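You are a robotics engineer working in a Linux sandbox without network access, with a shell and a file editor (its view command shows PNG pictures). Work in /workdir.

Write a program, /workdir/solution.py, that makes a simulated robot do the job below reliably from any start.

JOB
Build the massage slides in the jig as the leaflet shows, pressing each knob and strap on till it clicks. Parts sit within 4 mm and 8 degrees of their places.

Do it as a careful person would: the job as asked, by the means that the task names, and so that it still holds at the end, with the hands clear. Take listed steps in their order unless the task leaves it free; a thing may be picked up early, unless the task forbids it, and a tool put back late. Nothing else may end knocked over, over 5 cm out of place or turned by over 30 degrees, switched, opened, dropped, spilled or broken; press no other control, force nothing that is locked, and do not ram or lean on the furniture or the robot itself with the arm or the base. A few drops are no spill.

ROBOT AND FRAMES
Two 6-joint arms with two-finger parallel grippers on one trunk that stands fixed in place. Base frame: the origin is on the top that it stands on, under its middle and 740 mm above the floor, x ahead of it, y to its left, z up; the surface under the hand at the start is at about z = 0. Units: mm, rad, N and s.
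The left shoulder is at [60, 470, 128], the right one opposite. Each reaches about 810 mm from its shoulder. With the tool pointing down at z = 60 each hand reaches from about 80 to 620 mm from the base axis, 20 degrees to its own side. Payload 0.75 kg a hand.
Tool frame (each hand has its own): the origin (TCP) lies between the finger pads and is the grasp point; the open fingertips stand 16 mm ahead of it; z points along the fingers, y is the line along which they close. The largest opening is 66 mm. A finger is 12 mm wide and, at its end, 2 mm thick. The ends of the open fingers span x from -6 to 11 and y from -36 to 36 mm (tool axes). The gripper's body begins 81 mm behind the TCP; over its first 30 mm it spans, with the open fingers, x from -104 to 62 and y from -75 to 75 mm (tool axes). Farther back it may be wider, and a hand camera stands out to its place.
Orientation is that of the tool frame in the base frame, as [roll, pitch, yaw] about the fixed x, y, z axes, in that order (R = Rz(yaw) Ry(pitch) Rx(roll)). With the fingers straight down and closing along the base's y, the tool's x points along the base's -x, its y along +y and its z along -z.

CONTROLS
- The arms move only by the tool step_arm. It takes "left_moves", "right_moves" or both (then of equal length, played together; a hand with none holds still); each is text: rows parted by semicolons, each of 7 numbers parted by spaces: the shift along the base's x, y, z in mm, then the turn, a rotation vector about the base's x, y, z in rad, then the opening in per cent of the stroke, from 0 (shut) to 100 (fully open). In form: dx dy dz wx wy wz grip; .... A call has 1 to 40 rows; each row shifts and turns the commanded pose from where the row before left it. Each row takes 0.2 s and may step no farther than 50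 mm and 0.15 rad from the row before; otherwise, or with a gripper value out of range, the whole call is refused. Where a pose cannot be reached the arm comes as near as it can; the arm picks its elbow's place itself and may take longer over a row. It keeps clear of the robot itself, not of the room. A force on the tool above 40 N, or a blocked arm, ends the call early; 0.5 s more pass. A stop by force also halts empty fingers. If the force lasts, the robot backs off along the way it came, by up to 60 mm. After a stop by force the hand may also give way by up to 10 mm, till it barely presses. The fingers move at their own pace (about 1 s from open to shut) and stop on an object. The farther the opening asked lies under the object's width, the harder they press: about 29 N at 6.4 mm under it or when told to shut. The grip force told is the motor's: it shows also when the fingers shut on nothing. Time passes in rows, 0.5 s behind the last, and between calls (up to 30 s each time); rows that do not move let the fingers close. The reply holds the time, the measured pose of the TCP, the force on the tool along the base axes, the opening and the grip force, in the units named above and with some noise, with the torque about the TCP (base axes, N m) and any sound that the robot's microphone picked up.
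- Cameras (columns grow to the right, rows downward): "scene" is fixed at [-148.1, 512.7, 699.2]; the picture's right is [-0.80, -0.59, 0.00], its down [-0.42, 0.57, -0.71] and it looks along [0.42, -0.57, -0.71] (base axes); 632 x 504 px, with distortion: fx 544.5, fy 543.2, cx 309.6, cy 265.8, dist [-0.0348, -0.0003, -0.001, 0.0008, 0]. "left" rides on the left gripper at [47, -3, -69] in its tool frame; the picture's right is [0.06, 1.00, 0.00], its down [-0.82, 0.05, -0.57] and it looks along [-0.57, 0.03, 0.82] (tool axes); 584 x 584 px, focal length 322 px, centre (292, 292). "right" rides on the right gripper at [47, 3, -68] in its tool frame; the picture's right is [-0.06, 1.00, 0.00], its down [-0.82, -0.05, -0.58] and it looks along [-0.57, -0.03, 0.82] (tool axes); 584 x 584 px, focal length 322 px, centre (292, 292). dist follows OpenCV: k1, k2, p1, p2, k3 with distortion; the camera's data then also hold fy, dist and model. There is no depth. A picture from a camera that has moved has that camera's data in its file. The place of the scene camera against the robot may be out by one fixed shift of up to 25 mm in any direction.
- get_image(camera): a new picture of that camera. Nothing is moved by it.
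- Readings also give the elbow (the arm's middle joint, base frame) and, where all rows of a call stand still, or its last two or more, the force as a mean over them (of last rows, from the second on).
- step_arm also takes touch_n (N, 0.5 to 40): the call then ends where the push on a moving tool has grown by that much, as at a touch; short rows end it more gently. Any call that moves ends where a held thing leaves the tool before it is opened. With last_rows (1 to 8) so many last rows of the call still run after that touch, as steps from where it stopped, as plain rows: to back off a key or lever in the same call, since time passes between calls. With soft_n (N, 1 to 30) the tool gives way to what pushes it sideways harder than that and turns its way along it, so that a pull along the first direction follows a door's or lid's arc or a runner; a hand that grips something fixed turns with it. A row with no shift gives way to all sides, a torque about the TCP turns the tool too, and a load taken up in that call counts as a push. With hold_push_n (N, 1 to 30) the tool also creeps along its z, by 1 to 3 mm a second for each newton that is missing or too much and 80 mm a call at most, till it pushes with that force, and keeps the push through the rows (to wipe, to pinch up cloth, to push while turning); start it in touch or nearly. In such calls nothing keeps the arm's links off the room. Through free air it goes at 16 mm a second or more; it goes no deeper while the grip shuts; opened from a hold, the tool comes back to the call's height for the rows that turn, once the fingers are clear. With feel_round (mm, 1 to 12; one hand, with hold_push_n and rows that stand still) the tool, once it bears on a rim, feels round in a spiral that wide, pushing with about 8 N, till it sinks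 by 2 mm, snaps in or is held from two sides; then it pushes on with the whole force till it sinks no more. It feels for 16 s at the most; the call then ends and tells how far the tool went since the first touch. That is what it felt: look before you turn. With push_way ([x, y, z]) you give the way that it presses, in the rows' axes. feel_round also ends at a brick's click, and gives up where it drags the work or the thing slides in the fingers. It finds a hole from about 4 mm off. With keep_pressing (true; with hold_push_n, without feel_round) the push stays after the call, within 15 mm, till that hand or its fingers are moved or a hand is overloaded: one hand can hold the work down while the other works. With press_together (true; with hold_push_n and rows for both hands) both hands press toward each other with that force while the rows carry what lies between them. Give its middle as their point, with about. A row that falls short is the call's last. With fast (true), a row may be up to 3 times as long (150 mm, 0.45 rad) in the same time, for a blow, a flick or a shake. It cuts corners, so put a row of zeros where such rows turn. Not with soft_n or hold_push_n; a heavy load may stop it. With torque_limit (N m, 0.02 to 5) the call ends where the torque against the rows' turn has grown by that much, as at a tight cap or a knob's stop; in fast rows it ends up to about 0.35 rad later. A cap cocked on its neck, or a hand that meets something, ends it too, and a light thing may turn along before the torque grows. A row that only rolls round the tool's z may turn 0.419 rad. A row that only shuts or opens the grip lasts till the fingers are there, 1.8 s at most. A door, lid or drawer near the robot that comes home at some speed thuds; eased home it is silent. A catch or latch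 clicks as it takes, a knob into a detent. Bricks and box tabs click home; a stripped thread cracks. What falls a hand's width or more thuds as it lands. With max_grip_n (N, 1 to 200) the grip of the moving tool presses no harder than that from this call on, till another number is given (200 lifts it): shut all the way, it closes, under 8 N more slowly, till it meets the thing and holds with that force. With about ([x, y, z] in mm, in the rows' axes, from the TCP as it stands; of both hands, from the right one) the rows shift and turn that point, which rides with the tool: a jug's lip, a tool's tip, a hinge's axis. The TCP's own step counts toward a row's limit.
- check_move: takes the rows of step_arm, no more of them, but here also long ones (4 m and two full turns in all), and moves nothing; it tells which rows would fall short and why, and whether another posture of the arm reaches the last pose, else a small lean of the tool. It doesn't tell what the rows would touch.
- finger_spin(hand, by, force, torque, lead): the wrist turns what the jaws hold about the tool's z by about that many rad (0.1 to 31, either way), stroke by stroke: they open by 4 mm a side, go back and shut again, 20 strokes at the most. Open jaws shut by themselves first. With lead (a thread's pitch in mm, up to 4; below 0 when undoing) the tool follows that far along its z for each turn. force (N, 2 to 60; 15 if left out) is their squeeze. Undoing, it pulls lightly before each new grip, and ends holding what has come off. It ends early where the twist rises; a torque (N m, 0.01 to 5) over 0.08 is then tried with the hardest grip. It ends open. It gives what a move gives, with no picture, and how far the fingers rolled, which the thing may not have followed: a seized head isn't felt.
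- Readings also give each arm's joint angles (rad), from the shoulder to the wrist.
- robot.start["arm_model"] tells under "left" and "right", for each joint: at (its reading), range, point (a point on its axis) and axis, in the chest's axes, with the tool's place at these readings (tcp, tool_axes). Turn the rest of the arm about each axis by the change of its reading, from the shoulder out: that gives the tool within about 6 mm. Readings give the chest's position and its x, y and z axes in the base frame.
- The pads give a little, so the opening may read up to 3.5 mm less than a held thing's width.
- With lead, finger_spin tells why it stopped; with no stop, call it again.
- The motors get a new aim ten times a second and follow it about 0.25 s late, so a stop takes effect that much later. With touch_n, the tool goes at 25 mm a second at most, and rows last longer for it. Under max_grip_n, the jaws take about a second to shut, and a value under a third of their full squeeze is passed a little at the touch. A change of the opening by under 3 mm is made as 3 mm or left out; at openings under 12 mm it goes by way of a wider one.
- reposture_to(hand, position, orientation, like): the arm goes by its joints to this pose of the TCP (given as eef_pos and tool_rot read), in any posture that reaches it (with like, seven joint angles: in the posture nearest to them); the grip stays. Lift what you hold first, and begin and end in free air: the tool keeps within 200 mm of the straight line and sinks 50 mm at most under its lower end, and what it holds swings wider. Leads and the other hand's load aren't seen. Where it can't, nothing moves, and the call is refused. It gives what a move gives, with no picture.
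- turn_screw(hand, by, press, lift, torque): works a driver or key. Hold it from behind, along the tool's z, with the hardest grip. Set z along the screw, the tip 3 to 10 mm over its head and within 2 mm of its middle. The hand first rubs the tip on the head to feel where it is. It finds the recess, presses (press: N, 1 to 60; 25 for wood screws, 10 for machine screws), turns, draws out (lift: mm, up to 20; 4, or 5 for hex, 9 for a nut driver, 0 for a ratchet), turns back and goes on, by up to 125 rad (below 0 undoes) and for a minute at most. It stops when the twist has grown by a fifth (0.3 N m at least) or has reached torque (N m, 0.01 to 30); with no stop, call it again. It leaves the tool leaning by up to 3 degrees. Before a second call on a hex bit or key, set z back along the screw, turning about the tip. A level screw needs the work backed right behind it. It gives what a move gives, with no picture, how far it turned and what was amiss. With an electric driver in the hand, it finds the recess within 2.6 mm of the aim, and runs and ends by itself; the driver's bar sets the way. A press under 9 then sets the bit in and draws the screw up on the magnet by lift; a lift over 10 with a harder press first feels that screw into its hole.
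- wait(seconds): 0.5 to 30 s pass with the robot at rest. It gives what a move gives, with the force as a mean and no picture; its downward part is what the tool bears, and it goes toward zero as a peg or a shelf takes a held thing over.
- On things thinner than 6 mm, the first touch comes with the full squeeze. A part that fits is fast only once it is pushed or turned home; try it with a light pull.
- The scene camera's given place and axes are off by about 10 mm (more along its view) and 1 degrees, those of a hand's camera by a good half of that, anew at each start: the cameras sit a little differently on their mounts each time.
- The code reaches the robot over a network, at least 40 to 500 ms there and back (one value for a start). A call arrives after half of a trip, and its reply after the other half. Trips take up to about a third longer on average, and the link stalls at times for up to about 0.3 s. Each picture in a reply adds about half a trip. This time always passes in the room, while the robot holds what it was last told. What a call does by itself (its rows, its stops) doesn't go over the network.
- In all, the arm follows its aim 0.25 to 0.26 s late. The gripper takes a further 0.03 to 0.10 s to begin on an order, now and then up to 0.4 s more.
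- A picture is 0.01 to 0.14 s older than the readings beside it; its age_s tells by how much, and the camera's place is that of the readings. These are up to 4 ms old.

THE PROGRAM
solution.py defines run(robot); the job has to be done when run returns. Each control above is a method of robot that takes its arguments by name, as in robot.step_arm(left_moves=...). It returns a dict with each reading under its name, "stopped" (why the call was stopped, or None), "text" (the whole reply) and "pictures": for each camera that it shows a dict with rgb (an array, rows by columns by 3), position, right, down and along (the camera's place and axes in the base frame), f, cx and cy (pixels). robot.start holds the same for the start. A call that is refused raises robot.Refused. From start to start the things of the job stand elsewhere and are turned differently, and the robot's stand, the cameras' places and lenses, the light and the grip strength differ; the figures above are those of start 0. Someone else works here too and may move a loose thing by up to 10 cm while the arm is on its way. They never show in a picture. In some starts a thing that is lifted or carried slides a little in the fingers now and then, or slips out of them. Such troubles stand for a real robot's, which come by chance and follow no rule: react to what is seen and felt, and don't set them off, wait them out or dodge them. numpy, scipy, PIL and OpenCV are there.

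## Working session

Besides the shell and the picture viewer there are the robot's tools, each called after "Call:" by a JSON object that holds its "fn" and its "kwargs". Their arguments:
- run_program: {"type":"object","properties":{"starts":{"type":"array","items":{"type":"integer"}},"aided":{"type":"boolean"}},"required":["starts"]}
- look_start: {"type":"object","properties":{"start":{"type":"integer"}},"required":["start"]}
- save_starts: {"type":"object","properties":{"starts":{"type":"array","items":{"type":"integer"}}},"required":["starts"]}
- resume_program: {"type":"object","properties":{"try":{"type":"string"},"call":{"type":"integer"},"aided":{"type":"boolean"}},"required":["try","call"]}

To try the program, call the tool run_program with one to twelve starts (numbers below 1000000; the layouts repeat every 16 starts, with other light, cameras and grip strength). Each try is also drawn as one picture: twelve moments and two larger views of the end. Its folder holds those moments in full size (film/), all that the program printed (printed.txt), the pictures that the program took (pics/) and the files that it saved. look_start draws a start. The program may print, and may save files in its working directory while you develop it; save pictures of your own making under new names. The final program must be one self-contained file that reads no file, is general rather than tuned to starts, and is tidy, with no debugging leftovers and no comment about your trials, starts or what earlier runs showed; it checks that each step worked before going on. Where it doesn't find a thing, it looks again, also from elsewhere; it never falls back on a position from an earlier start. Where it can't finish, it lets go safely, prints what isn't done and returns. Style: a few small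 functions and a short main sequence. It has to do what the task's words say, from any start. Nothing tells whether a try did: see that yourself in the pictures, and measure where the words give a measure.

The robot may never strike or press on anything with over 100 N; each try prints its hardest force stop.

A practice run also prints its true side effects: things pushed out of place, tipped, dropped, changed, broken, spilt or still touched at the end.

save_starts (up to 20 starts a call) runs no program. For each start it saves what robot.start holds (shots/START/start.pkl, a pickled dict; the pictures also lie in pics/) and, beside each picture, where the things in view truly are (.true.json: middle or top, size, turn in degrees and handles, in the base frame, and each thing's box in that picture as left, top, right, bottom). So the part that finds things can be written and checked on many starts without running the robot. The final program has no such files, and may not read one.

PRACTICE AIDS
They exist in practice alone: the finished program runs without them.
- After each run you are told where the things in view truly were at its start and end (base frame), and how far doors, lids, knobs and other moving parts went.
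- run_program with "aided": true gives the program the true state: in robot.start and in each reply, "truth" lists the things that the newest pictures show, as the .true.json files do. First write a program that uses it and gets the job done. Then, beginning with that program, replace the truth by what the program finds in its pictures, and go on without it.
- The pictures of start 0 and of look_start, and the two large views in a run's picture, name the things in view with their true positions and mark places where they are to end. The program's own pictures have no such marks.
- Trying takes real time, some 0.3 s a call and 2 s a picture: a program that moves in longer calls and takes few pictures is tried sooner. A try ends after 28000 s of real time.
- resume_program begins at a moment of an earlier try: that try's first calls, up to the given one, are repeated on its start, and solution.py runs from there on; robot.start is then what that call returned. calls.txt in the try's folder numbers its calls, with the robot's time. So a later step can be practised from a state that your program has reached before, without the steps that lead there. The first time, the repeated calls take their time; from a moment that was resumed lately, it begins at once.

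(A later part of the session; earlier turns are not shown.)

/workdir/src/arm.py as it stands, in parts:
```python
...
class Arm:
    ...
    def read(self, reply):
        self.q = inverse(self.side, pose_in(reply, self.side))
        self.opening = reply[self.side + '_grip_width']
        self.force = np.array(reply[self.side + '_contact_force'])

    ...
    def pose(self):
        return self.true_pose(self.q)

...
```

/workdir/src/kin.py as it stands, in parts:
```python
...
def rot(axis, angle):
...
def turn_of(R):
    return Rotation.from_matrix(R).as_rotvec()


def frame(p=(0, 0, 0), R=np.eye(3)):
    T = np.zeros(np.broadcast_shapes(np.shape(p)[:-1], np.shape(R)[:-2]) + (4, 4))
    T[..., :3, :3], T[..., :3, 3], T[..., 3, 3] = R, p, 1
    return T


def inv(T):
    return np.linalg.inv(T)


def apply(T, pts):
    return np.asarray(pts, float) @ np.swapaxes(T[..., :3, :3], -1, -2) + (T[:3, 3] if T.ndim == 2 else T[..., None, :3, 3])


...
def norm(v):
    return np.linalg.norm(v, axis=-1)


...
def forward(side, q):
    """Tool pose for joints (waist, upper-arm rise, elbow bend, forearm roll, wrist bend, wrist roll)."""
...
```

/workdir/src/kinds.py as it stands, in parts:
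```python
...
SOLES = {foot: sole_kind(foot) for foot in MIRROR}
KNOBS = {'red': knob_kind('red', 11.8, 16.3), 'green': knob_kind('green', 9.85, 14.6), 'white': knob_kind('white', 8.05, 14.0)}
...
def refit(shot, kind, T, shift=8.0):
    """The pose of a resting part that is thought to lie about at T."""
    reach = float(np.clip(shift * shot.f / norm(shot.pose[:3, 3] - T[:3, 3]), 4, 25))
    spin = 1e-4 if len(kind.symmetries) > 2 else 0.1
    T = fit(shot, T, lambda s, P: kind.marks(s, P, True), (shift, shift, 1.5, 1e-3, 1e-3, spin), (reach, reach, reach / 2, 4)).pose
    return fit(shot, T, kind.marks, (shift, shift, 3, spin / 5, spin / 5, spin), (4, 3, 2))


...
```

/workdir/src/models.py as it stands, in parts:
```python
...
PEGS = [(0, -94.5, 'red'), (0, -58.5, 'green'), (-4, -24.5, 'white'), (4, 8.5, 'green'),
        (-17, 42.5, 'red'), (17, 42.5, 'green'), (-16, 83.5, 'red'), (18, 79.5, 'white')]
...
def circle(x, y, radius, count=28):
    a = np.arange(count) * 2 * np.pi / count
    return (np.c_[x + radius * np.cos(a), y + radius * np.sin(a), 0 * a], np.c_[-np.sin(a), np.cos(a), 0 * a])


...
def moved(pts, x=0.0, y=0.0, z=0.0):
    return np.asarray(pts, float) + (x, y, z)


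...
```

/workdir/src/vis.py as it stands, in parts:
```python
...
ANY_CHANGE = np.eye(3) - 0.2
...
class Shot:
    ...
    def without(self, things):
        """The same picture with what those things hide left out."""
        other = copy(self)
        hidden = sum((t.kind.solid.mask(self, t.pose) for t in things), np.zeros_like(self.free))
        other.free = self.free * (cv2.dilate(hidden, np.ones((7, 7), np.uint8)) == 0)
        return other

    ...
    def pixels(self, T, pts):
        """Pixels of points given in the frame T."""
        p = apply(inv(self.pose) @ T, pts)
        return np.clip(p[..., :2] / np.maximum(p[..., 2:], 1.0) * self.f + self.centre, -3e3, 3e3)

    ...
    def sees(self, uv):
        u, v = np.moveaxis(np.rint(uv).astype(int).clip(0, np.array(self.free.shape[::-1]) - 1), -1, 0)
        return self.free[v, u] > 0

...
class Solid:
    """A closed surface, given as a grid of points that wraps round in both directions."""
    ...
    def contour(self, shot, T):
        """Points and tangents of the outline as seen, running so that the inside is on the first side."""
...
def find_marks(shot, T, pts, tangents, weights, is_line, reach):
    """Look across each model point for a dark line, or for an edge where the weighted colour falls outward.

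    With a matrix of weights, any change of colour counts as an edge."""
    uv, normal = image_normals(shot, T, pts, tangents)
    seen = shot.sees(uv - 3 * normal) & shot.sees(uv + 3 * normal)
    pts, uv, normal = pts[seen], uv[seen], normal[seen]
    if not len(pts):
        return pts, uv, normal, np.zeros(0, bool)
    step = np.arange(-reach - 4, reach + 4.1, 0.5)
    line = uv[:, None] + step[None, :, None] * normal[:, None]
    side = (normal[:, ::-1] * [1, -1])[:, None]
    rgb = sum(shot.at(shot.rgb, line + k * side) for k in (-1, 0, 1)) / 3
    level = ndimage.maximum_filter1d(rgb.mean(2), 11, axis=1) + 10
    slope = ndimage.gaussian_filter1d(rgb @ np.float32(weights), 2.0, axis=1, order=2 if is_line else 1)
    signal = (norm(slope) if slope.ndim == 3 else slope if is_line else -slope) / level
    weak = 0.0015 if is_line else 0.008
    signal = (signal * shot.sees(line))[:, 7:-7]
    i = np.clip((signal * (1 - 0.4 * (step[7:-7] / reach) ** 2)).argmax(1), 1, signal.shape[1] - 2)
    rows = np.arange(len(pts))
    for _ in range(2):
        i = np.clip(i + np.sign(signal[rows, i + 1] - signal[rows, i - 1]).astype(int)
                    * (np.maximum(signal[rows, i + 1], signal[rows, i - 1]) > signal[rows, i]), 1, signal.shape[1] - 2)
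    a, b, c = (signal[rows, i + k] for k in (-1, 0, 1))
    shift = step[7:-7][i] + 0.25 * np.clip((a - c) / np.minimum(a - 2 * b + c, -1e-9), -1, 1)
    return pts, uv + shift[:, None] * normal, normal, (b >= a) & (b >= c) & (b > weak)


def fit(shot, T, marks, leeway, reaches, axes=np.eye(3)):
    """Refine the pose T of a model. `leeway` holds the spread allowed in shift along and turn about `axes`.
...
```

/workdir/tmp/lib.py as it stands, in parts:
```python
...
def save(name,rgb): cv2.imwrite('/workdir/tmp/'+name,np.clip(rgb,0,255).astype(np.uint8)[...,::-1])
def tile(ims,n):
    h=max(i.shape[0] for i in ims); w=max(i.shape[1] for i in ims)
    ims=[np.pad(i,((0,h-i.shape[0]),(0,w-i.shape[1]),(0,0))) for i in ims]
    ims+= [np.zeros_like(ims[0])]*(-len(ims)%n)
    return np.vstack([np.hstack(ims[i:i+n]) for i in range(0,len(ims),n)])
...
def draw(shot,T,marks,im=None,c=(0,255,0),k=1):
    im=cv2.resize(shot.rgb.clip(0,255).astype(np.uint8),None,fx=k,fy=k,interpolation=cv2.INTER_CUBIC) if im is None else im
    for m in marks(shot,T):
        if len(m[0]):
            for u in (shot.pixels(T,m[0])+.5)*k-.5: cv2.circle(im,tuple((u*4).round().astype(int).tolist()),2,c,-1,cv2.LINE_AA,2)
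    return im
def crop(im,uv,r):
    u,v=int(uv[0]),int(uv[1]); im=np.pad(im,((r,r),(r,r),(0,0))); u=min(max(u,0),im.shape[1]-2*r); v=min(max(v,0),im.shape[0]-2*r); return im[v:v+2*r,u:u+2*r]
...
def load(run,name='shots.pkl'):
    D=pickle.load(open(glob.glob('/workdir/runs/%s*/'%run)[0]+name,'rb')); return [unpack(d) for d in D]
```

Call:
{"fn": "run_program", "kwargs": {"starts": [9], "aided": true}}

```text
start 9: the program ran to its end; ended at 179 s after 92 calls; force stops 1, the hardest at 45 N; side effects: none; picture: runs/014_start9/film.png
truly, at the start (base frame, mm): left-foot massage sole middle [350.0, 450.0, 15.0], turned 58.0 degrees; right-foot massage sole middle [272.0, -390.0, 15.0], turned 63.0 degrees; large red knob middle [246.0, 175.0, 12.0], turned -94.0 degrees; ribbed green knob middle [294.0, 171.0, 11.0], turned -94.0 degrees; small white knob middle [250.0, 223.0, 11.0], turned -94.0 degrees; ribbed green knob middle [202.0, 226.0, 11.0], turned -94.0 degrees; large red knob middle [150.0, 182.0, 12.0], turned -94.0 degrees; ribbed green knob middle [198.0, 178.0, 11.0], turned -94.0 degrees; large red knob middle [298.0, 219.0, 12.0], turned -94.0 degrees; small white knob middle [154.0, 230.0, 11.0], turned -94.0 degrees; sandal strap middle [482.0, 266.0, 26.0], turned 173.0 degrees; large red knob middle [354.0, -226.0, 12.0], turned -93.0 degrees; ribbed green knob middle [261.0, -173.0, 11.0], turned -93.0 degrees; small white knob middle [258.0, -221.0, 11.0], turned -93.0 degrees; ribbed green knob middle [308.0, -176.0, 11.0], turned -93.0 degrees; large red knob middle [306.0, -224.0, 12.0], turned -93.0 degrees
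truly, at the end (base frame, mm): left-foot massage sole middle [350.0, 450.0, 15.0], turned 58.0 degrees; right-foot massage sole middle [272.0, -390.0, 15.0], turned 63.0 degrees; large red knob middle [246.0, 175.0, 12.0], turned -94.0 degrees; ribbed green knob middle [294.0, 171.0, 11.0], turned -94.0 degrees; small white knob middle [250.0, 223.0, 11.0], turned -94.0 degrees; ribbed green knob middle [202.0, 226.0, 11.0], turned -94.0 degrees; large red knob middle [150.0, 182.0, 12.0], turned -94.0 degrees; ribbed green knob middle [198.0, 178.0, 11.0], turned -94.0 degrees; large red knob middle [298.0, 219.0, 12.0], turned -94.0 degrees; small white knob middle [154.0, 230.0, 11.0], turned -94.0 degrees; sandal strap middle [482.0, 266.0, 26.0], turned 173.0 degrees; large red knob middle [354.0, -226.0, 12.0], turned -93.0 degrees; ribbed green knob middle [261.0, -173.0, 11.0], turned -93.0 degrees; small white knob middle [258.0, -221.0, 11.0], turned -93.0 degrees; ribbed green knob middle [308.0, -176.0, 11.0], turned -93.0 degrees; large red knob middle [306.0, -224.0, 12.0], turned -93.0 degrees
```

```bash
cd /workdir/tmp; cut -c1-400 ../runs/014_start9/log.txt | grep -v "^left_\|^right_\|^chest"; cat > j.py <<'EOF'
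from lib import *
np.set_printoptions(precision=1)
rec=pickle.load(open('/workdir/runs/014_start9/rec.pkl','rb'))
def jac(side,q):
    T=forward(side,q);J=[]
    for j in range(6):
        e=np.zeros(6);e[j]=1e-5;U=forward(side,q+e);J.append(np.r_[(U[:3,3]-T[:3,3])/1e3,turn_of(U[:3,:3]@T[:3,:3].T)]/1e-5)
    return np.array(J)
for x in rec:
    tau=jac(x[0],x[3])@np.r_[x[4],x[5]]
    print(x[1],x[7],'pos',forward(x[0],x[3])[:3,3],'q-aim',(x[3]-x[2])*1e3,'F',x[4],'tau',tau)
EOF
python3 j.py
```

```text
[1] clock: 0.9
[1] left [ 0.16 -0.22  1.42  0.84 -1.1   0.2 ]
[2] clock: 2.0
[2] right [ 0.3  -5.69  3.55  0.36  1.05 -0.71]
[27]    said: stopped in row 3 (right hand): the force on the tool passed its limit at 45 N (the readings are from after the stop); the commanded pose is now the measured one ['stops so far: 1, the hardest at 45 N', 'stopped in row 3 (right hand): the force on the tool passed its limit at 45 N (the readings are from after the stop); the commanded pose is now the measured one']
[28]    said: None ['stops so far: 1, the hardest at 45 N']
[29]    said: None ['stops so far: 1, the hardest at 45 N']
[30]    said: None ['stops so far: 1, the hardest at 45 N']
[31]    said: None ['stops so far: 1, the hardest at 45 N']
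[32]    said: None ['stops so far: 1, the hardest at 45 N']
[33]    said: None ['stops so far: 1, the hardest at 45 N']
[34]    said: None ['stops so far: 1, the hardest at 45 N']
[35]    said: None ['stops so far: 1, the hardest at 45 N']
[36]    said: None ['stops so far: 1, the hardest at 45 N']
[37]    said: None ['stops so far: 1, the hardest at 45 N']
[38]    said: None ['stops so far: 1, the hardest at 45 N']
[39]    said: None ['stops so far: 1, the hardest at 45 N']
[40]    said: None ['stops so far: 1, the hardest at 45 N']
[41]    said: None ['stops so far: 1, the hardest at 45 N']
[42]    said: None ['stops so far: 1, the hardest at 45 N']
[43]    said: None ['stops so far: 1, the hardest at 45 N']
[44]    said: None ['stops so far: 1, the hardest at 45 N']
[45]    said: None ['stops so far: 1, the hardest at 45 N']
[46]    said: None ['stops so far: 1, the hardest at 45 N']
[47]    said: None ['stops so far: 1, the hardest at 45 N']
[48]    said: None ['stops so far: 1, the hardest at 45 N']
[49]    said: None ['stops so far: 1, the hardest at 45 N']
[50]    said: None ['stops so far: 1, the hardest at 45 N']
[51]    said: None ['stops so far: 1, the hardest at 45 N']
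[52]    said: None ['stops so far: 1, the hardest at 45 N']
[53]    said: None ['stops so far: 1, the hardest at 45 N']
[54]    said: None ['stops so far: 1, the hardest at 45 N']
[55]    said: None ['stops so far: 1, the hardest at 45 N']
[56]    said: None ['stops so far: 1, the hardest at 45 N']
[57]    said: None ['stops so far: 1, the hardest at 45 N']
[58]    said: None ['stops so far: 1, the hardest at 45 N']
[59]    said: None ['stops so far: 1, the hardest at 45 N']
[60]    said: None ['stops so far: 1, the hardest at 45 N']
[61]    said: None ['stops so far: 1, the hardest at 45 N']
[62]    said: None ['stops so far: 1, the hardest at 45 N']
[63]    said: None ['stops so far: 1, the hardest at 45 N']
[64]    said: None ['stops so far: 1, the hardest at 45 N']
[65]    said: None ['stops so far: 1, the hardest at 45 N']
[66]    said: None ['stops so far: 1, the hardest at 45 N']
[67]    said: None ['stops so far: 1, the hardest at 45 N']
[68]    said: None ['stops so far: 1, the hardest at 45 N']
[69]    said: None ['stops so far: 1, the hardest at 45 N']
[70]    said: None ['stops so far: 1, the hardest at 45 N']
[71]    said: None ['stops so far: 1, the hardest at 45 N']
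[72]    said: None ['stops so far: 1, the hardest at 45 N']
[73]    said: None ['stops so far: 1, the hardest at 45 N']
[74]    said: None ['stops so far: 1, the hardest at 45 N']
[75]    said: None ['stops so far: 1, the hardest at 45 N']
[76]    said: None ['stops so far: 1, the hardest at 45 N']
[77]    said: None ['stops so far: 1, the hardest at 45 N']
[78]    said: None ['stops so far: 1, the hardest at 45 N']
[79]    said: None ['stops so far: 1, the hardest at 45 N']
[80]    said: None ['stops so far: 1, the hardest at 45 N']
[81]    said: None ['stops so far: 1, the hardest at 45 N']
[82]    said: None ['stops so far: 1, the hardest at 45 N']
[83]    said: None ['stops so far: 1, the hardest at 45 N']
[84]    said: None ['stops so far: 1, the hardest at 45 N']
[85]    said: None ['stops so far: 1, the hardest at 45 N']
[86]    said: None ['stops so far: 1, the hardest at 45 N']
[87]    said: None ['stops so far: 1, the hardest at 45 N']
[88]    said: None ['stops so far: 1, the hardest at 45 N']
[89]    said: None ['stops so far: 1, the hardest at 45 N']
[90]    said: None ['stops so far: 1, the hardest at 45 N']
[91]    said: None ['stops so far: 1, the hardest at 45 N']
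[92]    said: None ['stops so far: 1, the hardest at 45 N']
260 air pos [ 287.6 -595.4   89.2] q-aim [ -9.4   1.3   4.7   2.2  -4.  -13.8] F [-0.1 -0.8  4.3] tau [-0.2  1.  -1.1 -0.2  0.1 -0. ]
260 up pos [ 286.6 -593.2  121.1] q-aim [  0.2 -14.5  17.8   0.3  -3.2  -0.5] F [ 0.   0.8 -3.8] tau [ 0.2 -0.8  1.   0.1 -0.1 -0. ]
260 down pos [ 287.1 -594.6   88.7] q-aim [-0.5  7.  11.1  3.  -1.6 -0.5] F [ 0.8 -0.4  3.6] tau [-0.   0.8 -1.   0.   0.   0. ]
260 up pos [ 287.6 -594.1  118.5] q-aim [ -4.2 -18.   24.7   5.3  -9.2  -6.8] F [ 0.4 -0.5 -4.5] tau [-0.1 -1.   0.9 -0.  -0.3  0. ]
260 down pos [ 289.1 -594.9   92.6] q-aim [-2.3  6.1  3.9  3.6  8.8 -7.7] F [ 0.  -0.8  3.5] tau [-0.2  0.7 -0.9 -0.1  0.1 -0. ]
260 up pos [ 287.9 -595.7  118.6] q-aim [ -1.2 -21.7  17.4  -0.3  -2.6  -6.9] F [ 1.3  1.1 -4.3] tau [ 0.4 -0.9  0.8  0.3 -0.3  0. ]
260 down pos [ 289.4 -594.9   90.3] q-aim [-4.   3.2  6.1 -1.9 -1.2 -0.9] F [-0.2  0.   2.6] tau [ 0.   0.5 -0.4 -0.   0.2 -0. ]
260 up pos [ 289.4 -594.9  119.8] q-aim [  2.4 -26.8  11.5  -0.8  -4.    0.3] F [-0.8 -0.3 -3.6] tau [-0.2 -0.7  1.  -0.1 -0.1  0. ]
260 down pos [ 288.7 -595.1   91.9] q-aim [ 2.2  2.5 -0.7 -2.8  3.5  3.8] F [1.1 0.1 3.6] tau [ 0.2  0.8 -1.1  0.1  0.  -0. ]
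260 down pos [ 287.8 -594.6   35.1] q-aim [ 2.2  0.2 -2.1 -1.8  8.1  2.6] F [1.3 0.5 3.1] tau [ 0.3  0.7 -0.9  0.2  0.   0. ]
260 seek pos [ 288.1 -594.8   32.9] q-aim [ 2.1  1.2 -2.3 -1.8  7.3  2.5] F [ 0.6 -0.5  2.5] tau [-0.   0.5 -0.6 -0.   0.1 -0. ]
260 seek pos [ 287.6 -594.7   31.6] q-aim [ 1.5  4.7 -3.6 -1.8 14.1  2. ] F [ 0.3 -0.3  3.4] tau [-0.   0.7 -0.7 -0.   0.1 -0. ]
260 seek pos [ 288.2 -595.4   28.3] q-aim [ 0.2  0.6 -4.8 -1.9 10.2 -1.2] F [1.5 0.2 3.5] tau [ 0.2  0.8 -1.1  0.1 -0.  -0. ]
260 seek pos [ 288.  -595.1   25.7] q-aim [ 0.9  1.9 -2.9 -1.9  8.6 -0.6] F [ 1.4 -0.2  2.1] tau [ 0.1  0.5 -0.8  0.1 -0.  -0. ]
260 seek pos [ 287.8 -595.3   23.1] q-aim [-0.1  1.4 -3.1 -1.9  9.2 -3.6] F [ 0.1 -0.8  2.9] tau [-0.2  0.7 -0.7 -0.1  0.   0. ]
260 seek pos [ 287.6 -595.5   20.3] q-aim [-1.2  0.8 -2.4 -1.9  8.  -4.6] F [ 0.8 -0.2  2.6] tau [ 0.1  0.6 -0.7  0.   0.  -0. ]
260 seek pos [ 287.1 -595.5   16.7] q-aim [-2.1 -1.1  0.4 -2.   3.2 -5.5] F [ 1.4 -0.5  3.5] tau [ 0.1  0.9 -1.1  0.  -0.1 -0. ]
260 seek pos [ 287.2 -595.2   15.8] q-aim [-0.9  4.3 -0.6 -2.   8.6 -2.3] F [-0.7  0.3 14.5] tau [-0.   3.3 -2.4  0.   0.5  0. ]
260 press pos [ 287.1 -595.2   15.7] q-aim [-1.1 24.2 -0.1 -2.   8.1 -2.5] F [-4.5  2.4 27.2] tau [-0.   6.1 -3.2  0.   1.4  0. ]
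260 press pos [ 287.1 -595.2   15.6] q-aim [ -1.2  27.9 -10.1  -1.9  -0.2  -4.5] F [ 3.6 -2.3 30.6] tau [-0.1  8.1 -7.9 -0.  -0.6  0. ]
400 air pos [ 446.3 -568.3   91.3] q-aim [ 2.2  2.7 13.9  2.2 -8.7  4.1] F [-5.6  2.   0. ] tau [ 0.2 -0.4  2.1  0.1  1.4  0. ]
400 up pos [ 448.7 -570.2  118.2] q-aim [ -1.4 -35.9   6.7   3.2  -7.2  -0.9] F [-0.7  0.2 -4. ] tau [ 0.  -1.4  1.2 -0.  -0.  -0. ]
400 down pos [ 447.8 -569.7   94.2] q-aim [-0.3  3.1 -6.4  2.4  3.8  0.4] F [ 1.2 -0.7  2.9] tau [-0.1  1.  -1.  -0.1 -0.  -0. ]
400 up pos [ 449.1 -569.9  117. ] q-aim [ -1.6 -38.6   0.4   3.2  -5.7  -2.9] F [ 0.5  0.  -4.1] tau [ 0.  -1.5  0.8  0.  -0.3  0. ]
400 down pos [ 447.9 -569.8   92.3] q-aim [ -2.9  -4.1 -13.4   2.4   5.1  -6. ] F [ 0.9 -0.3  3.6] tau [-0.1  1.3 -1.1  0.  -0.   0. ]
400 up pos [ 446.7 -568.9  118.4] q-aim [ -3.2 -34.7   2.7   3.2  -4.4  -8.3] F [-0.1 -0.3 -4.1] tau [-0.1 -1.5  1.  -0.  -0.2 -0. ]
400 down pos [ 447.6 -568.8   93. ] q-aim [ -1.8  -0.4 -12.7   2.2   9.1  -2.1] F [ 0.7 -0.5  3.9] tau [-0.1  1.4 -1.1 -0.1  0.1 -0. ]
400 up pos [ 448.  -568.3  117.5] q-aim [ -1.  -34.5   2.2   3.4  -4.8   3.7] F [-0.2  0.  -4. ] tau [-0.1 -1.4  1.   0.  -0.1  0. ]
400 down pos [ 447.4 -569.7   91.1] q-aim [ 1.4  0.3 -6.2  2.1 -1.4  1.4] F [0.9 0.2 3.5] tau [ 0.1  1.2 -1.   0.1  0.1  0. ]
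400 down pos [ 446.8 -570.    33.8] q-aim [-1.  -1.6 -3.5  2.  -4.6  1. ] F [ 1.6 -0.6  2.2] tau [-0.1  0.8 -1.  -0.  -0.1 -0. ]
400 seek pos [ 446.7 -569.6   31.5] q-aim [-0.1 -0.7 -2.9  2.  -4.3  1.9] F [ 0.8 -0.8  2.4] tau [-0.2  0.9 -0.8 -0.2 -0.  -0. ]
400 seek pos [ 446.5 -569.6   29.2] q-aim [-0.2  0.2 -2.3  2.  -4.   1.8] F [ 0.5 -0.4  3.7] tau [-0.1  1.4 -1.  -0.1  0.  -0. ]
400 seek pos [ 446.6 -569.7   26.9] q-aim [-0.4  0.3 -3.   2.  -3.2  1.6] F [ 1.6 -0.4  3.6] tau [-0.   1.4 -1.3 -0.  -0.1  0. ]
400 seek pos [ 446.8 -569.8   24.5] q-aim [-0.5 -0.1 -4.   2.  -2.6  1.4] F [1.1 0.1 2.9] tau [ 0.2  1.1 -0.9  0.  -0.  -0. ]
400 seek pos [ 447.1 -569.7   22.5] q-aim [-0.1  0.2 -5.7  2.1 -0.7  1.8] F [ 0.8 -1.4  2.9] tau [-0.5  1.1 -0.9 -0.2 -0.  -0. ]
400 seek pos [ 447.3 -569.8   19.2] q-aim [-0.2 -0.8 -4.1  2.1 -5.3  1.7] F [1.7 0.  3.4] tau [ 0.1  1.4 -1.3  0.1 -0.1  0. ]
400 seek pos [ 447.6 -569.9   17.5] q-aim [-0.3 -0.1 -6.2  2.1 -2.5  1.6] F [ 1.4 -0.5  2.7] tau [-0.1  1.  -1.   0.  -0.1  0. ]
400 seek pos [ 447.8 -570.1   15.9] q-aim [-0.6  1.  -8.1  2.1  0.6  1.2] F [ 0.9 -0.7 13.4] tau [-0.2  5.1 -3.3 -0.1  0.1  0. ]
400 press pos [ 447.8 -570.1   15.9] q-aim [-0.6 21.  -8.1  2.1  0.6  1.2] F [-8.1  0.7 18. ] tau [-0.5  6.3 -1.4 -0.3  1.6 -0. ]
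400 press pos [ 447.7 -570.1   15.8] q-aim [ -0.2  22.7 -19.9   0.9  -3.9   2.4] F [ 3.4 -1.4 20.3] tau [-0.2  8.4 -6.2 -0.1 -0.7 -0. ]
400 press pos [ 447.7 -570.1   15.6] q-aim [ -0.7  37.3 -29.7   2.1  -4.5   1.2] F [10.7 -3.  29.4] tau [ -0.1  12.7 -11.   -0.1  -1.9  -0. ]
400 press pos [ 447.7 -570.1   15.8] q-aim [ -0.7  37.7 -29.9   2.1 -28.9   1.2] F [12.4 -4.  23.2] tau [ -0.3  11.  -10.8  -0.2  -2.9  -0. ]
400 press pos [ 447.5 -570.1   15.6] q-aim [ -1.4  44.1 -18.4   3.6   4.   -0.4] F [ 1.7 -1.  39.5] tau [-0.2 15.4 -9.8 -0.1  0.2  0. ]
400 press pos [ 447.5 -570.1   15.9] q-aim [ -1.4  44.7  -3.7   3.6 -20.1  -0.4] F [-3.2  0.4 22.8] tau [-0.1  8.8 -4.5 -0.1  0.5 -0.1]
400 press pos [ 447.5 -570.1   15.9] q-aim [ -1.4  29.7 -18.7   3.6 -20.1  -0.4] F [12.1 -3.1 21. ] tau [ 0.   9.6 -9.7 -0.1 -2.4 -0. ]
400 press pos [ 447.6 -569.4   15.7] q-aim [-23.7  29.1  -8.9 -11.4 -19.7  -6.7] F [ 3.8 -8.4 15. ] tau [-2.9  6.6 -5.8 -1.2 -1.2  0. ]
400 press pos [ 447.5 -570.3   15.9] q-aim [ 20.7  29.1  -9.7  22.2 -18.8  -4.6] F [11.8  5.1 19.6] tau [ 3.2  8.7 -8.4  1.4 -1.8 -0. ]
400 press pos [ 447.5 -569.9   16. ] q-aim [-14.3  29.6  -9.  -12.9 -19.   -7.5] F [ 5.7 -6.  12. ] tau [-1.7  5.9 -5.9 -0.8 -1.7 -0.1]
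400 press pos [ 447.1 -569.6   15.8] q-aim [  9.5  29.4  -8.6  28.6 -17.7  -0.5] F [ 8.3  6.2 14.7] tau [ 3.1  6.7 -6.1  1.5 -1.4  0.2]
400 press pos [ 447.2 -569.6   15.9] q-aim [-0.9  4.5 -2.4  4.8 -4.7 -4.6] F [-2.4  1.5  5.9] tau [ 0.3  2.1 -0.5  0.2  0.5  0. ]
540 air pos [ 597.3 -522.9   92.3] q-aim [ -4.5 -11.8  -2.    5.9  -0.3  -2.3] F [-10.8   1.9  -2.4] tau [ 0.4 -1.5  3.   0.1  2.   0. ]
540 up pos [ 598.  -522.6  120. ] q-aim [ -2.3 -49.6  -5.7   4.6   0.1  -0.7] F [-1.6  0.  -3.6] tau [-0.1 -1.8  1.2  0.   0.2 -0. ]
540 down pos [ 597.3 -523.8   89.3] q-aim [  1.7 -12.5 -11.2   4.9   1.9  -0.5] F [-8.4  0.4 -0.6] tau [-0.3 -0.5  2.  -0.   1.5  0. ]
540 up pos [ 596.3 -524.2  119. ] q-aim [  1.5 -45.2   6.6   2.7  -6.9  -0.6] F [ 5.1 -0.5 -1.9] tau [-0.  -0.9 -0.6  0.1 -1.1  0. ]
540 down pos [ 596.8 -524.3   91.9] q-aim [ 1.4 -5.1  0.8 -0.8 -3.3 -0.5] F [ 2.9 -0.7  3.6] tau [-0.2  1.8 -1.5 -0.1 -0.4  0. ]
540 up pos [ 597.8 -523.8  119.4] q-aim [  0.6  -3.9  18.2   3.1 -19.6  -1.5] F [-6.3  1.3 -1.6] tau [ 0.3 -0.8  1.6  0.2  1.1  0. ]
540 down pos [ 598.9 -524.    92.9] q-aim [  1.2  -9.1 -13.2   8.    1.7  -1.4] F [1.5 0.6 2.3] tau [ 0.4  1.1 -0.8  0.2 -0.1  0. ]
540 up pos [ 598.  -525.5  116. ] q-aim [  0.6 -54.9  -5.8   3.1  -5.3  -1.9] F [-1.  -0.1 -3.5] tau [-0.1 -1.7  1.   0.  -0.   0. ]
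540 down pos [ 596.1 -523.9   91.5] q-aim [  0.9 -50.  -16.6   1.6   9.   -1.9] F [ 9.4 -0.6 -1.1] tau [ 0.2 -0.3 -1.7  0.  -1.8  0. ]
540 down pos [ 595.7 -524.3   37.5] q-aim [ 0.1 -0.9  2.3  2.9 -3.4 -0.7] F [ 2.2 -0.3  2.5] tau [-0.1  1.4 -1.2  0.  -0.3  0. ]
540 seek pos [ 595.7 -524.3   34.2] q-aim [ 0.1 -1.7  3.4  2.9 -5.4 -0.7] F [ 1.3 -0.4  2.6] tau [-0.2  1.3 -0.9  0.  -0.1  0.1]
540 seek pos [ 595.8 -524.3   31.9] q-aim [ 0.1 -3.6 -0.7  2.9 -1.1 -0.7] F [0.3 0.  2.6] tau [ 0.   1.3 -0.7  0.   0.1  0. ]
540 seek pos [ 595.9 -524.4   29.7] q-aim [-0.1 -3.7 -2.   2.9  0.  -0.9] F [-0.1  0.2  2.5] tau [ 0.1  1.2 -0.5  0.1  0.2  0. ]
540 seek pos [ 596.4 -524.3   27.6] q-aim [ 0.2 -5.3 -6.3  2.9  2.7 -0.6] F [2.4 0.3 2. ] tau [ 0.3  1.1 -1.1  0.1 -0.3 -0. ]
540 seek pos [ 596.8 -524.3   24.6] q-aim [ 0.3 -5.9 -5.6  2.9 -0.5 -0.6] F [ 2.2 -0.5  4.1] tau [-0.2  2.3 -1.6 -0.  -0.3  0. ]
540 seek pos [ 596.4 -524.2   22.7] q-aim [ 0.4 -3.5 -3.4  2.9 -0.4 -2.5] F [ 0.9 -0.4  3. ] tau [-0.2  1.5 -1.  -0.  -0.   0. ]
540 seek pos [ 595.8 -523.8   20.1] q-aim [ 1.  -2.7 -1.5  2.9  0.5 -1.9] F [ 1.4 -0.7  2.7] tau [-0.3  1.4 -1.  -0.1 -0.1 -0. ]
540 seek pos [ 595.9 -524.3   18.3] q-aim [ 0.1 -0.9 -0.6  3.  -0.6 -2.8] F [ 2.7 -0.7  2.4] tau [-0.2  1.4 -1.3 -0.1 -0.4  0. ]
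540 seek pos [ 595.9 -524.    15.9] q-aim [ 0.7 -0.7 -0.5  3.  -0.5 -2.3] F [ 1.5 -0.2  6.2] tau [-0.   3.3 -2.  -0.  -0.1  0. ]
540 seek pos [ 595.9 -524.    15.8] q-aim [ 0.7  2.3 -3.3  3.   5.3 -2.3] F [ 0.1  0.  11.4] tau [-0.   5.7 -2.9  0.   0.4  0. ]
540 press pos [ 595.9 -524.    15.6] q-aim [-0.1 23.6 -0.1  5.1  1.5 -3.7] F [ 0.6  0.5 20.5] tau [ 0.3 10.6 -5.6  0.1  0.4  0. ]
540 press pos [ 595.8 -524.    15.7] q-aim [ 1.4 28.  -7.1  0.9 -7.1 -0.9] F [-2.5  0.9 17.6] tau [ 0.3  9.2 -4.4  0.2  0.5  0.1]
540 press pos [ 595.8 -524.    15.5] q-aim [  0.6  42.8 -16.9   3.   -7.6  -2.3] F [10.7  0.6 27.2] tau [  0.9  15.4 -10.5   0.3  -1.8   0. ]
540 press pos [ 595.4 -524.1   15.7] q-aim [  0.4  40.6 -21.6   3.  -25.   -2.6] F [ 4.7 -1.  17.1] tau [-0.2 10.1 -6.7 -0.1 -1.3 -0. ]
540 press pos [ 595.5 -524.2   15.4] q-aim [  0.2  40.6 -20.6   3.   23.   -2.7] F [-4.9  1.2 32.2] tau [ 0.4 16.1 -7.2  0.1  1.6  0. ]
540 press pos [ 595.5 -524.2   15.6] q-aim [ 0.2 40.9 -5.9  3.  -1.5 -2.7] F [-7.9  1.8 22. ] tau [ 0.5 10.8 -3.9  0.2  1.7  0. ]
540 press pos [ 595.5 -524.2   15.6] q-aim [  0.9  25.9 -20.9   0.9  -1.5  -1.3] F [ 7.6  0.5 21.8] tau [ 0.7 12.3 -8.2  0.3 -1.2  0. ]
540 press pos [ 595.5 -523.9   15.6] q-aim [-24.   26.  -10.5 -11.9  -1.8  -1.3] F [-1.7 -6.  20.3] tau [-3.3 10.6 -5.3 -1.2  0.4 -0. ]
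540 press pos [ 595.6 -524.5   15.7] q-aim [ 24.5  26.3 -10.3  17.6  -2.6  -3. ] F [ 4.1  5.9 22.3] tau [ 3.4 12.  -7.   1.3 -0.3 -0. ]
540 press pos [ 595.7 -524.8   16.1] q-aim [-12.7  26.5 -11.1 -13.5  -1.8  -2.9] F [-8.8 -2.5 16.4] tau [-1.7  7.9 -2.3 -0.8  1.6 -0.1]
540 press pos [ 595.4 -524.1   15.5] q-aim [ 10.1  25.6 -10.9  25.5  -0.9  -0.4] F [ 3.9  4.8 19. ] tau [ 2.7 10.3 -6.1  1.1 -0.4  0.1]
540 press pos [ 595.4 -524.2   15.7] q-aim [ 0.6  7.2  6.2  1.7 -3.3 -2.9] F [-7.5  1.6 12.7] tau [ 0.5  5.8 -1.3  0.1  1.6 -0. ]
```

```bash
cd /workdir/tmp; cat > j2.py <<'EOF'
from lib import *
np.set_printoptions(precision=2)
rec=pickle.load(open('/workdir/runs/014_start9/rec.pkl','rb'))
def jac(side,q):
    T=forward(side,q);J=[]
    for j in range(6):
        e=np.zeros(6);e[j]=1e-5;U=forward(side,q+e);J.append(np.r_[(U[:3,3]-T[:3,3])/1e3,turn_of(U[:3,:3]@T[:3,:3].T)]/1e-5)
    return np.array(J)
for r in (400,540):
    sel=[x for x in rec if x[1]==r and x[7]=='press']
    dq=np.array([x[3]-x[2] for x in sel]); J=jac('right',sel[0][3]); a=sel[0][3][0]
    F=np.array([rot(Z,-a)@x[4] for x in sel]); M=np.array([rot(Z,-a)@x[5] for x in sel])
    A=np.c_[dq[:,[1,2,4]],np.ones(len(dq))]
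    for name,y in (('Fr',F[:,0]),('Fz',F[:,2]),('My',M[:,1])):
        c=np.linalg.lstsq(A,y,rcond=None)[0]; print(r,name,c,(A@c-y).std())
    Jp=J[[1,2,4]][:,:3]@rot(Z,a); print(Jp)
    C=np.array([np.linalg.lstsq(A,F[:,k],rcond=None)[0][:3] for k in (0,2)])
    print('J^T dF/dq',Jp[:,[0,2]]@C)
    A=np.c_[dq[:,[0,3]],np.ones(len(dq))]
    c=np.linalg.lstsq(A,F[:,1],rcond=None)[0]; print('Ft',c,(A@c-F[:,1]).std())
EOF
python3 j2.py
```

```text
400 Fr [ -67.93 -492.78 -373.98   -4.79] 3.3670195335817836
400 Fz [ 605.16 -270.39  411.77    3.51] 2.193091408910424
400 My [10.47 -2.72 17.7  -0.05] 0.16462098907469608
[[ 0.11 -0.    0.4 ]
 [-0.37 -0.   -0.24]
 [-0.2  -0.   -0.  ]]
J^T dF/dq [[ 234.76 -163.53  123.  ]
 [-122.15  250.69   39.76]
 [  13.32   98.51   74.52]]
Ft [136.38 247.87  -0.73] 0.6204828344040877
540 Fr [-119.38 -485.88 -212.06   -2.44] 4.623338805049242
540 Fz [ 280.05 -110.87  302.85   12.02] 1.8826051714800203
540 My [-0.55 -0.84 21.38  0.29] 0.1617882940249087
[[ 0.11  0.    0.54]
 [-0.29  0.   -0.29]
 [-0.2   0.   -0.  ]]
J^T dF/dq [[ 137.42 -114.33  139.29]
 [ -46.34  172.09  -26.19]
 [  23.34   97.23   41.8 ]]
Ft [193.48 104.49   0.31] 0.5646038171844231
```

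```bash
cd /workdir/tmp; cat > k.py <<'EOF'
from lib import *
S=load('012'); K=KNOBS['red']; ims=[]
class Th: pass
sole=frame((319.5,-56,31),rot(Z,np.radians(-89)))
for i,peg in ((13,0),(14,0),(29,6),(30,6)):
    s=S[i]; held=S[i if 'held' in S[i].d else i-1].d['held']
    f=fit(s,s.tool@held,K.marks,(3,1,1,.01,.01,.01),(10,8,5,3,2),s.tool[:3,:3]); t=Th(); t.kind=K; t.pose=f.pose
    g=fit(s.without([t]),sole,SOLES['right'].marks,[3]*3+[.015]*3,(12,8,5,3,2))
    print(i,f.share,f.count,g.share,g.count,'held',(inv(s.tool)@f.pose)[:3,3],'knob-peg in tool axes',s.tool[:3,:3].T@(f.pose[:3,3]-apply(g.pose,(*PEGS[peg][:2],0))), 'sd',np.sqrt(np.diag(inv(f.weight)))[:3],np.sqrt(np.diag(inv(g.weight)))[:3])
    im=draw(s,f.pose,K.marks,k=2); im=draw(s.without([t]),g.pose,SOLES['right'].marks,im,(0,0,255),2)
    ims.append(crop(im,s.pixels(f.pose,(0,0,5))*2,280))
for i,p in ((24,(307.2,-223.9,4)),(25,(307.2,-223.9,4))):
    s=S[i]; f=refit(s,K,frame(p),3); ims.append(cv2.resize(crop(draw(s,f.pose,K.marks,k=4),s.pixels(f.pose,(0,0,5))*4,280),(560,560)))
save('m.png',tile(ims,3))
EOF
python3 k.py
```

```text
13 0.9782608695652174 45 0.7209302325581395 62 held [ 3.48 -0.01 19.54] knob-peg in tool axes [ -2.86  -3.78 -13.25] sd [0.22 0.21 0.47] [0.3  0.18 1.05]
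14 1.0 47 0.7875 63 held [ 4.04 -0.03 18.89] knob-peg in tool axes [-5.36 -2.08  6.21] sd [0.24 0.21 0.48] [0.28 0.14 0.98]
29 0.9565217391304348 44 0.8681318681318682 158 held [ 3.47 -0.11 19.72] knob-peg in tool axes [ -0.85  -0.54 -14.28] sd [0.2  0.26 0.5 ] [0.15 0.07 0.38]
30 1.0 47 0.8465909090909091 149 held [ 3.66  0.06 19.83] knob-peg in tool axes [-0.15  0.07  1.04] sd [0.22 0.23 0.5 ] [0.13 0.07 0.28]
```

View /workdir/tmp/m.png

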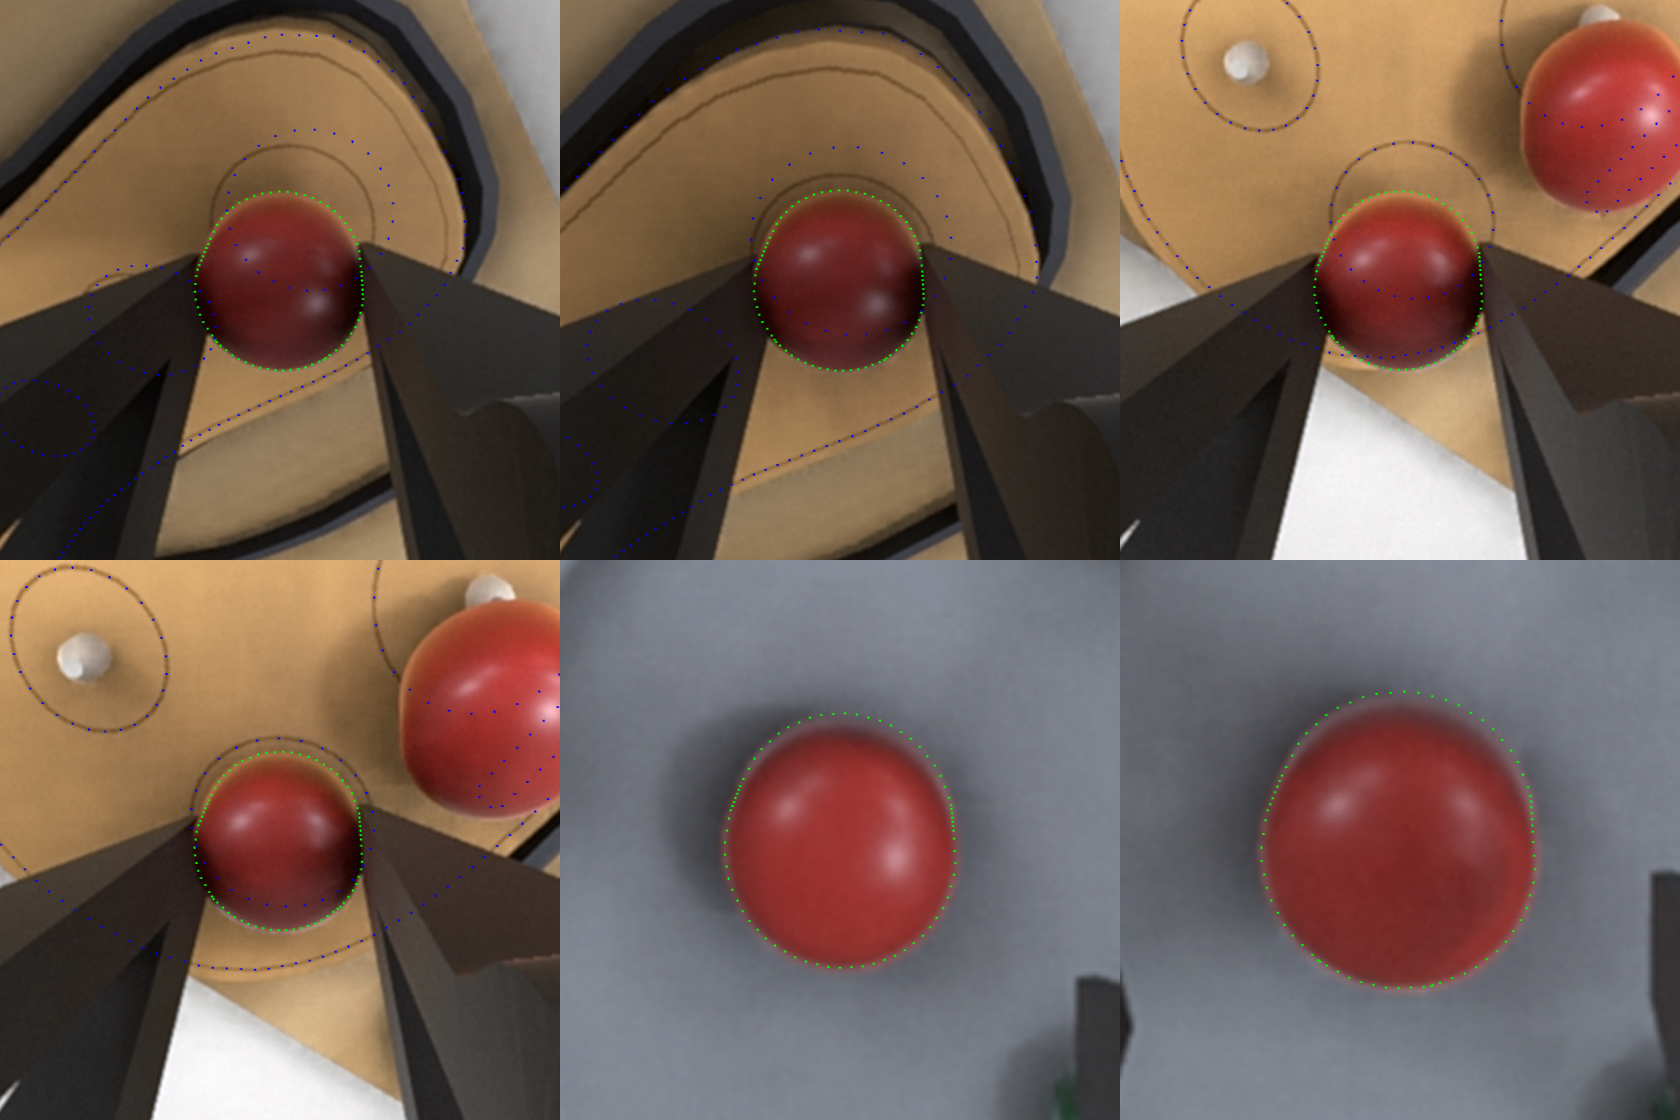

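```bash
cd /workdir
python3 - <<'EOF'
p='/workdir/src/vis.py'; s=open(p).read()
old=s[s.index("    slope = ndimage.gaussian_filter1d(rgb @"):s.index("    signal = (signal * shot.sees(line))")]
new='''    tone = rgb @ np.float32(weights)
    slope = ndimage.gaussian_filter1d(tone, 2.0, axis=1, order=2 if is_line else 1)
    signal = (norm(slope) if slope.ndim == 3 else slope if is_line else -slope) / level
    if is_line:
        before, after = (np.roll(tone, k, 1) - tone for k in (-6, 6))
        signal *= ndimage.maximum_filter1d(np.minimum(before, after) > 0.35 * np.maximum(before, after), 3, axis=1)
    weak = 0.0015 if is_line else 0.008
'''
s=s.replace(old,new); open(p,'w').write(s)
EOF
cd tmp; python3 k.py; cat > kb.py <<'EOF'
from lib import *
S=[s for s in load('011') if s.d['tag']=='knob']
tr=[t for t in S[0].truth if 'knob' in t['name']][:8]
def kk(colour,radius,height,ch):
    dome = np.linspace(0, np.pi / 2, 5)
    profile = [(0, 0), (radius-ch, 0),(radius,ch), *zip(radius * np.cos(dome) ** 1.1, height * (0.63 + 0.37 * np.sin(dome) ** 1.1))]
    solid = Solid([moved(circle(0, 0, r, 20)[0], z=z) for r, z in profile], 1.5)
    return lambda shot, T, rough=False: [(*solid.contour(shot, T), ANY_CHANGE, False)]
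for c,R,H in (('red',11.8,16.3),('green',9.85,14.6),('white',8.05,14)):
  for ch in (0.01,0.8,1.6):
    m=kk(c,R,H,ch); out=[]
    for s in S:
        for t in tr:
            if c in t['name']:
                T=frame((*t['centre'][:2],4)); d=norm(s.pose[:3,3]-T[:3,3])
                if d>170 or not s.sees(s.pixels(T,[(0,0,8)]))[0]: continue
                f=fit(s,T,m,(5,5,10,1e-3,1e-3,1e-3),(12,8,5,3,2,2))
                if f.count>35 and f.share>.6: out.append((f.pose[2,3],f.share,d))
    out=np.array(out); print(c,ch,len(out),out.mean(0),np.median(out[:,0]),out.std(0))
EOF
python3 kb.py
```

```text
13 0.9782608695652174 45 1.0 80 held [ 3.48 -0.01 19.54] knob-peg in tool axes [ -0.42  -0.58 -14.21] sd [0.22 0.21 0.47] [0.27 0.16 1.02]
14 1.0 47 0.547945205479452 40 held [ 4.04 -0.03 18.89] knob-peg in tool axes [-2.99 -3.73  1.87] sd [0.24 0.21 0.48] [0.47 0.35 1.02]
29 0.9565217391304348 44 0.8406593406593407 153 held [ 3.47 -0.11 19.72] knob-peg in tool axes [ -0.85  -0.54 -14.29] sd [0.2  0.26 0.5 ] [0.15 0.07 0.38]
30 1.0 47 0.8068181818181818 142 held [ 3.66  0.06 19.83] knob-peg in tool axes [-0.15  0.07  1.04] sd [0.22 0.23 0.5 ] [0.13 0.07 0.28]
red 0.01 6 [  3.21   0.99 148.36] 3.4640263912092553 [ 0.79  0.03 19.02]
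red 0.8 6 [  4.28   1.   148.36] 4.135408773462987 [ 0.83  0.   19.02]
red 1.6 6 [  5.4    0.97 148.36] 5.161222304912705 [ 1.29  0.03 19.02]
green 0.01 7 [  2.79   0.95 143.26] 2.811341592063489 [ 2.17  0.04 11.36]
green 0.8 7 [  3.68   0.94 143.26] 3.337305475155074 [ 2.3   0.02 11.36]
green 1.6 7 [  4.68   0.93 143.26] 4.150792729808961 [ 2.41  0.03 11.36]
white 0.01 4 [  5.32   0.97 142.41] 5.324473150875852 [ 0.36  0.03 20.16]
white 0.8 4 [  6.2    0.97 142.41] 6.307320512836297 [ 0.52  0.05 20.16]
white 1.6 4 [  6.69   0.95 142.41] 6.8706022645739555 [ 0.68  0.05 20.16]
```

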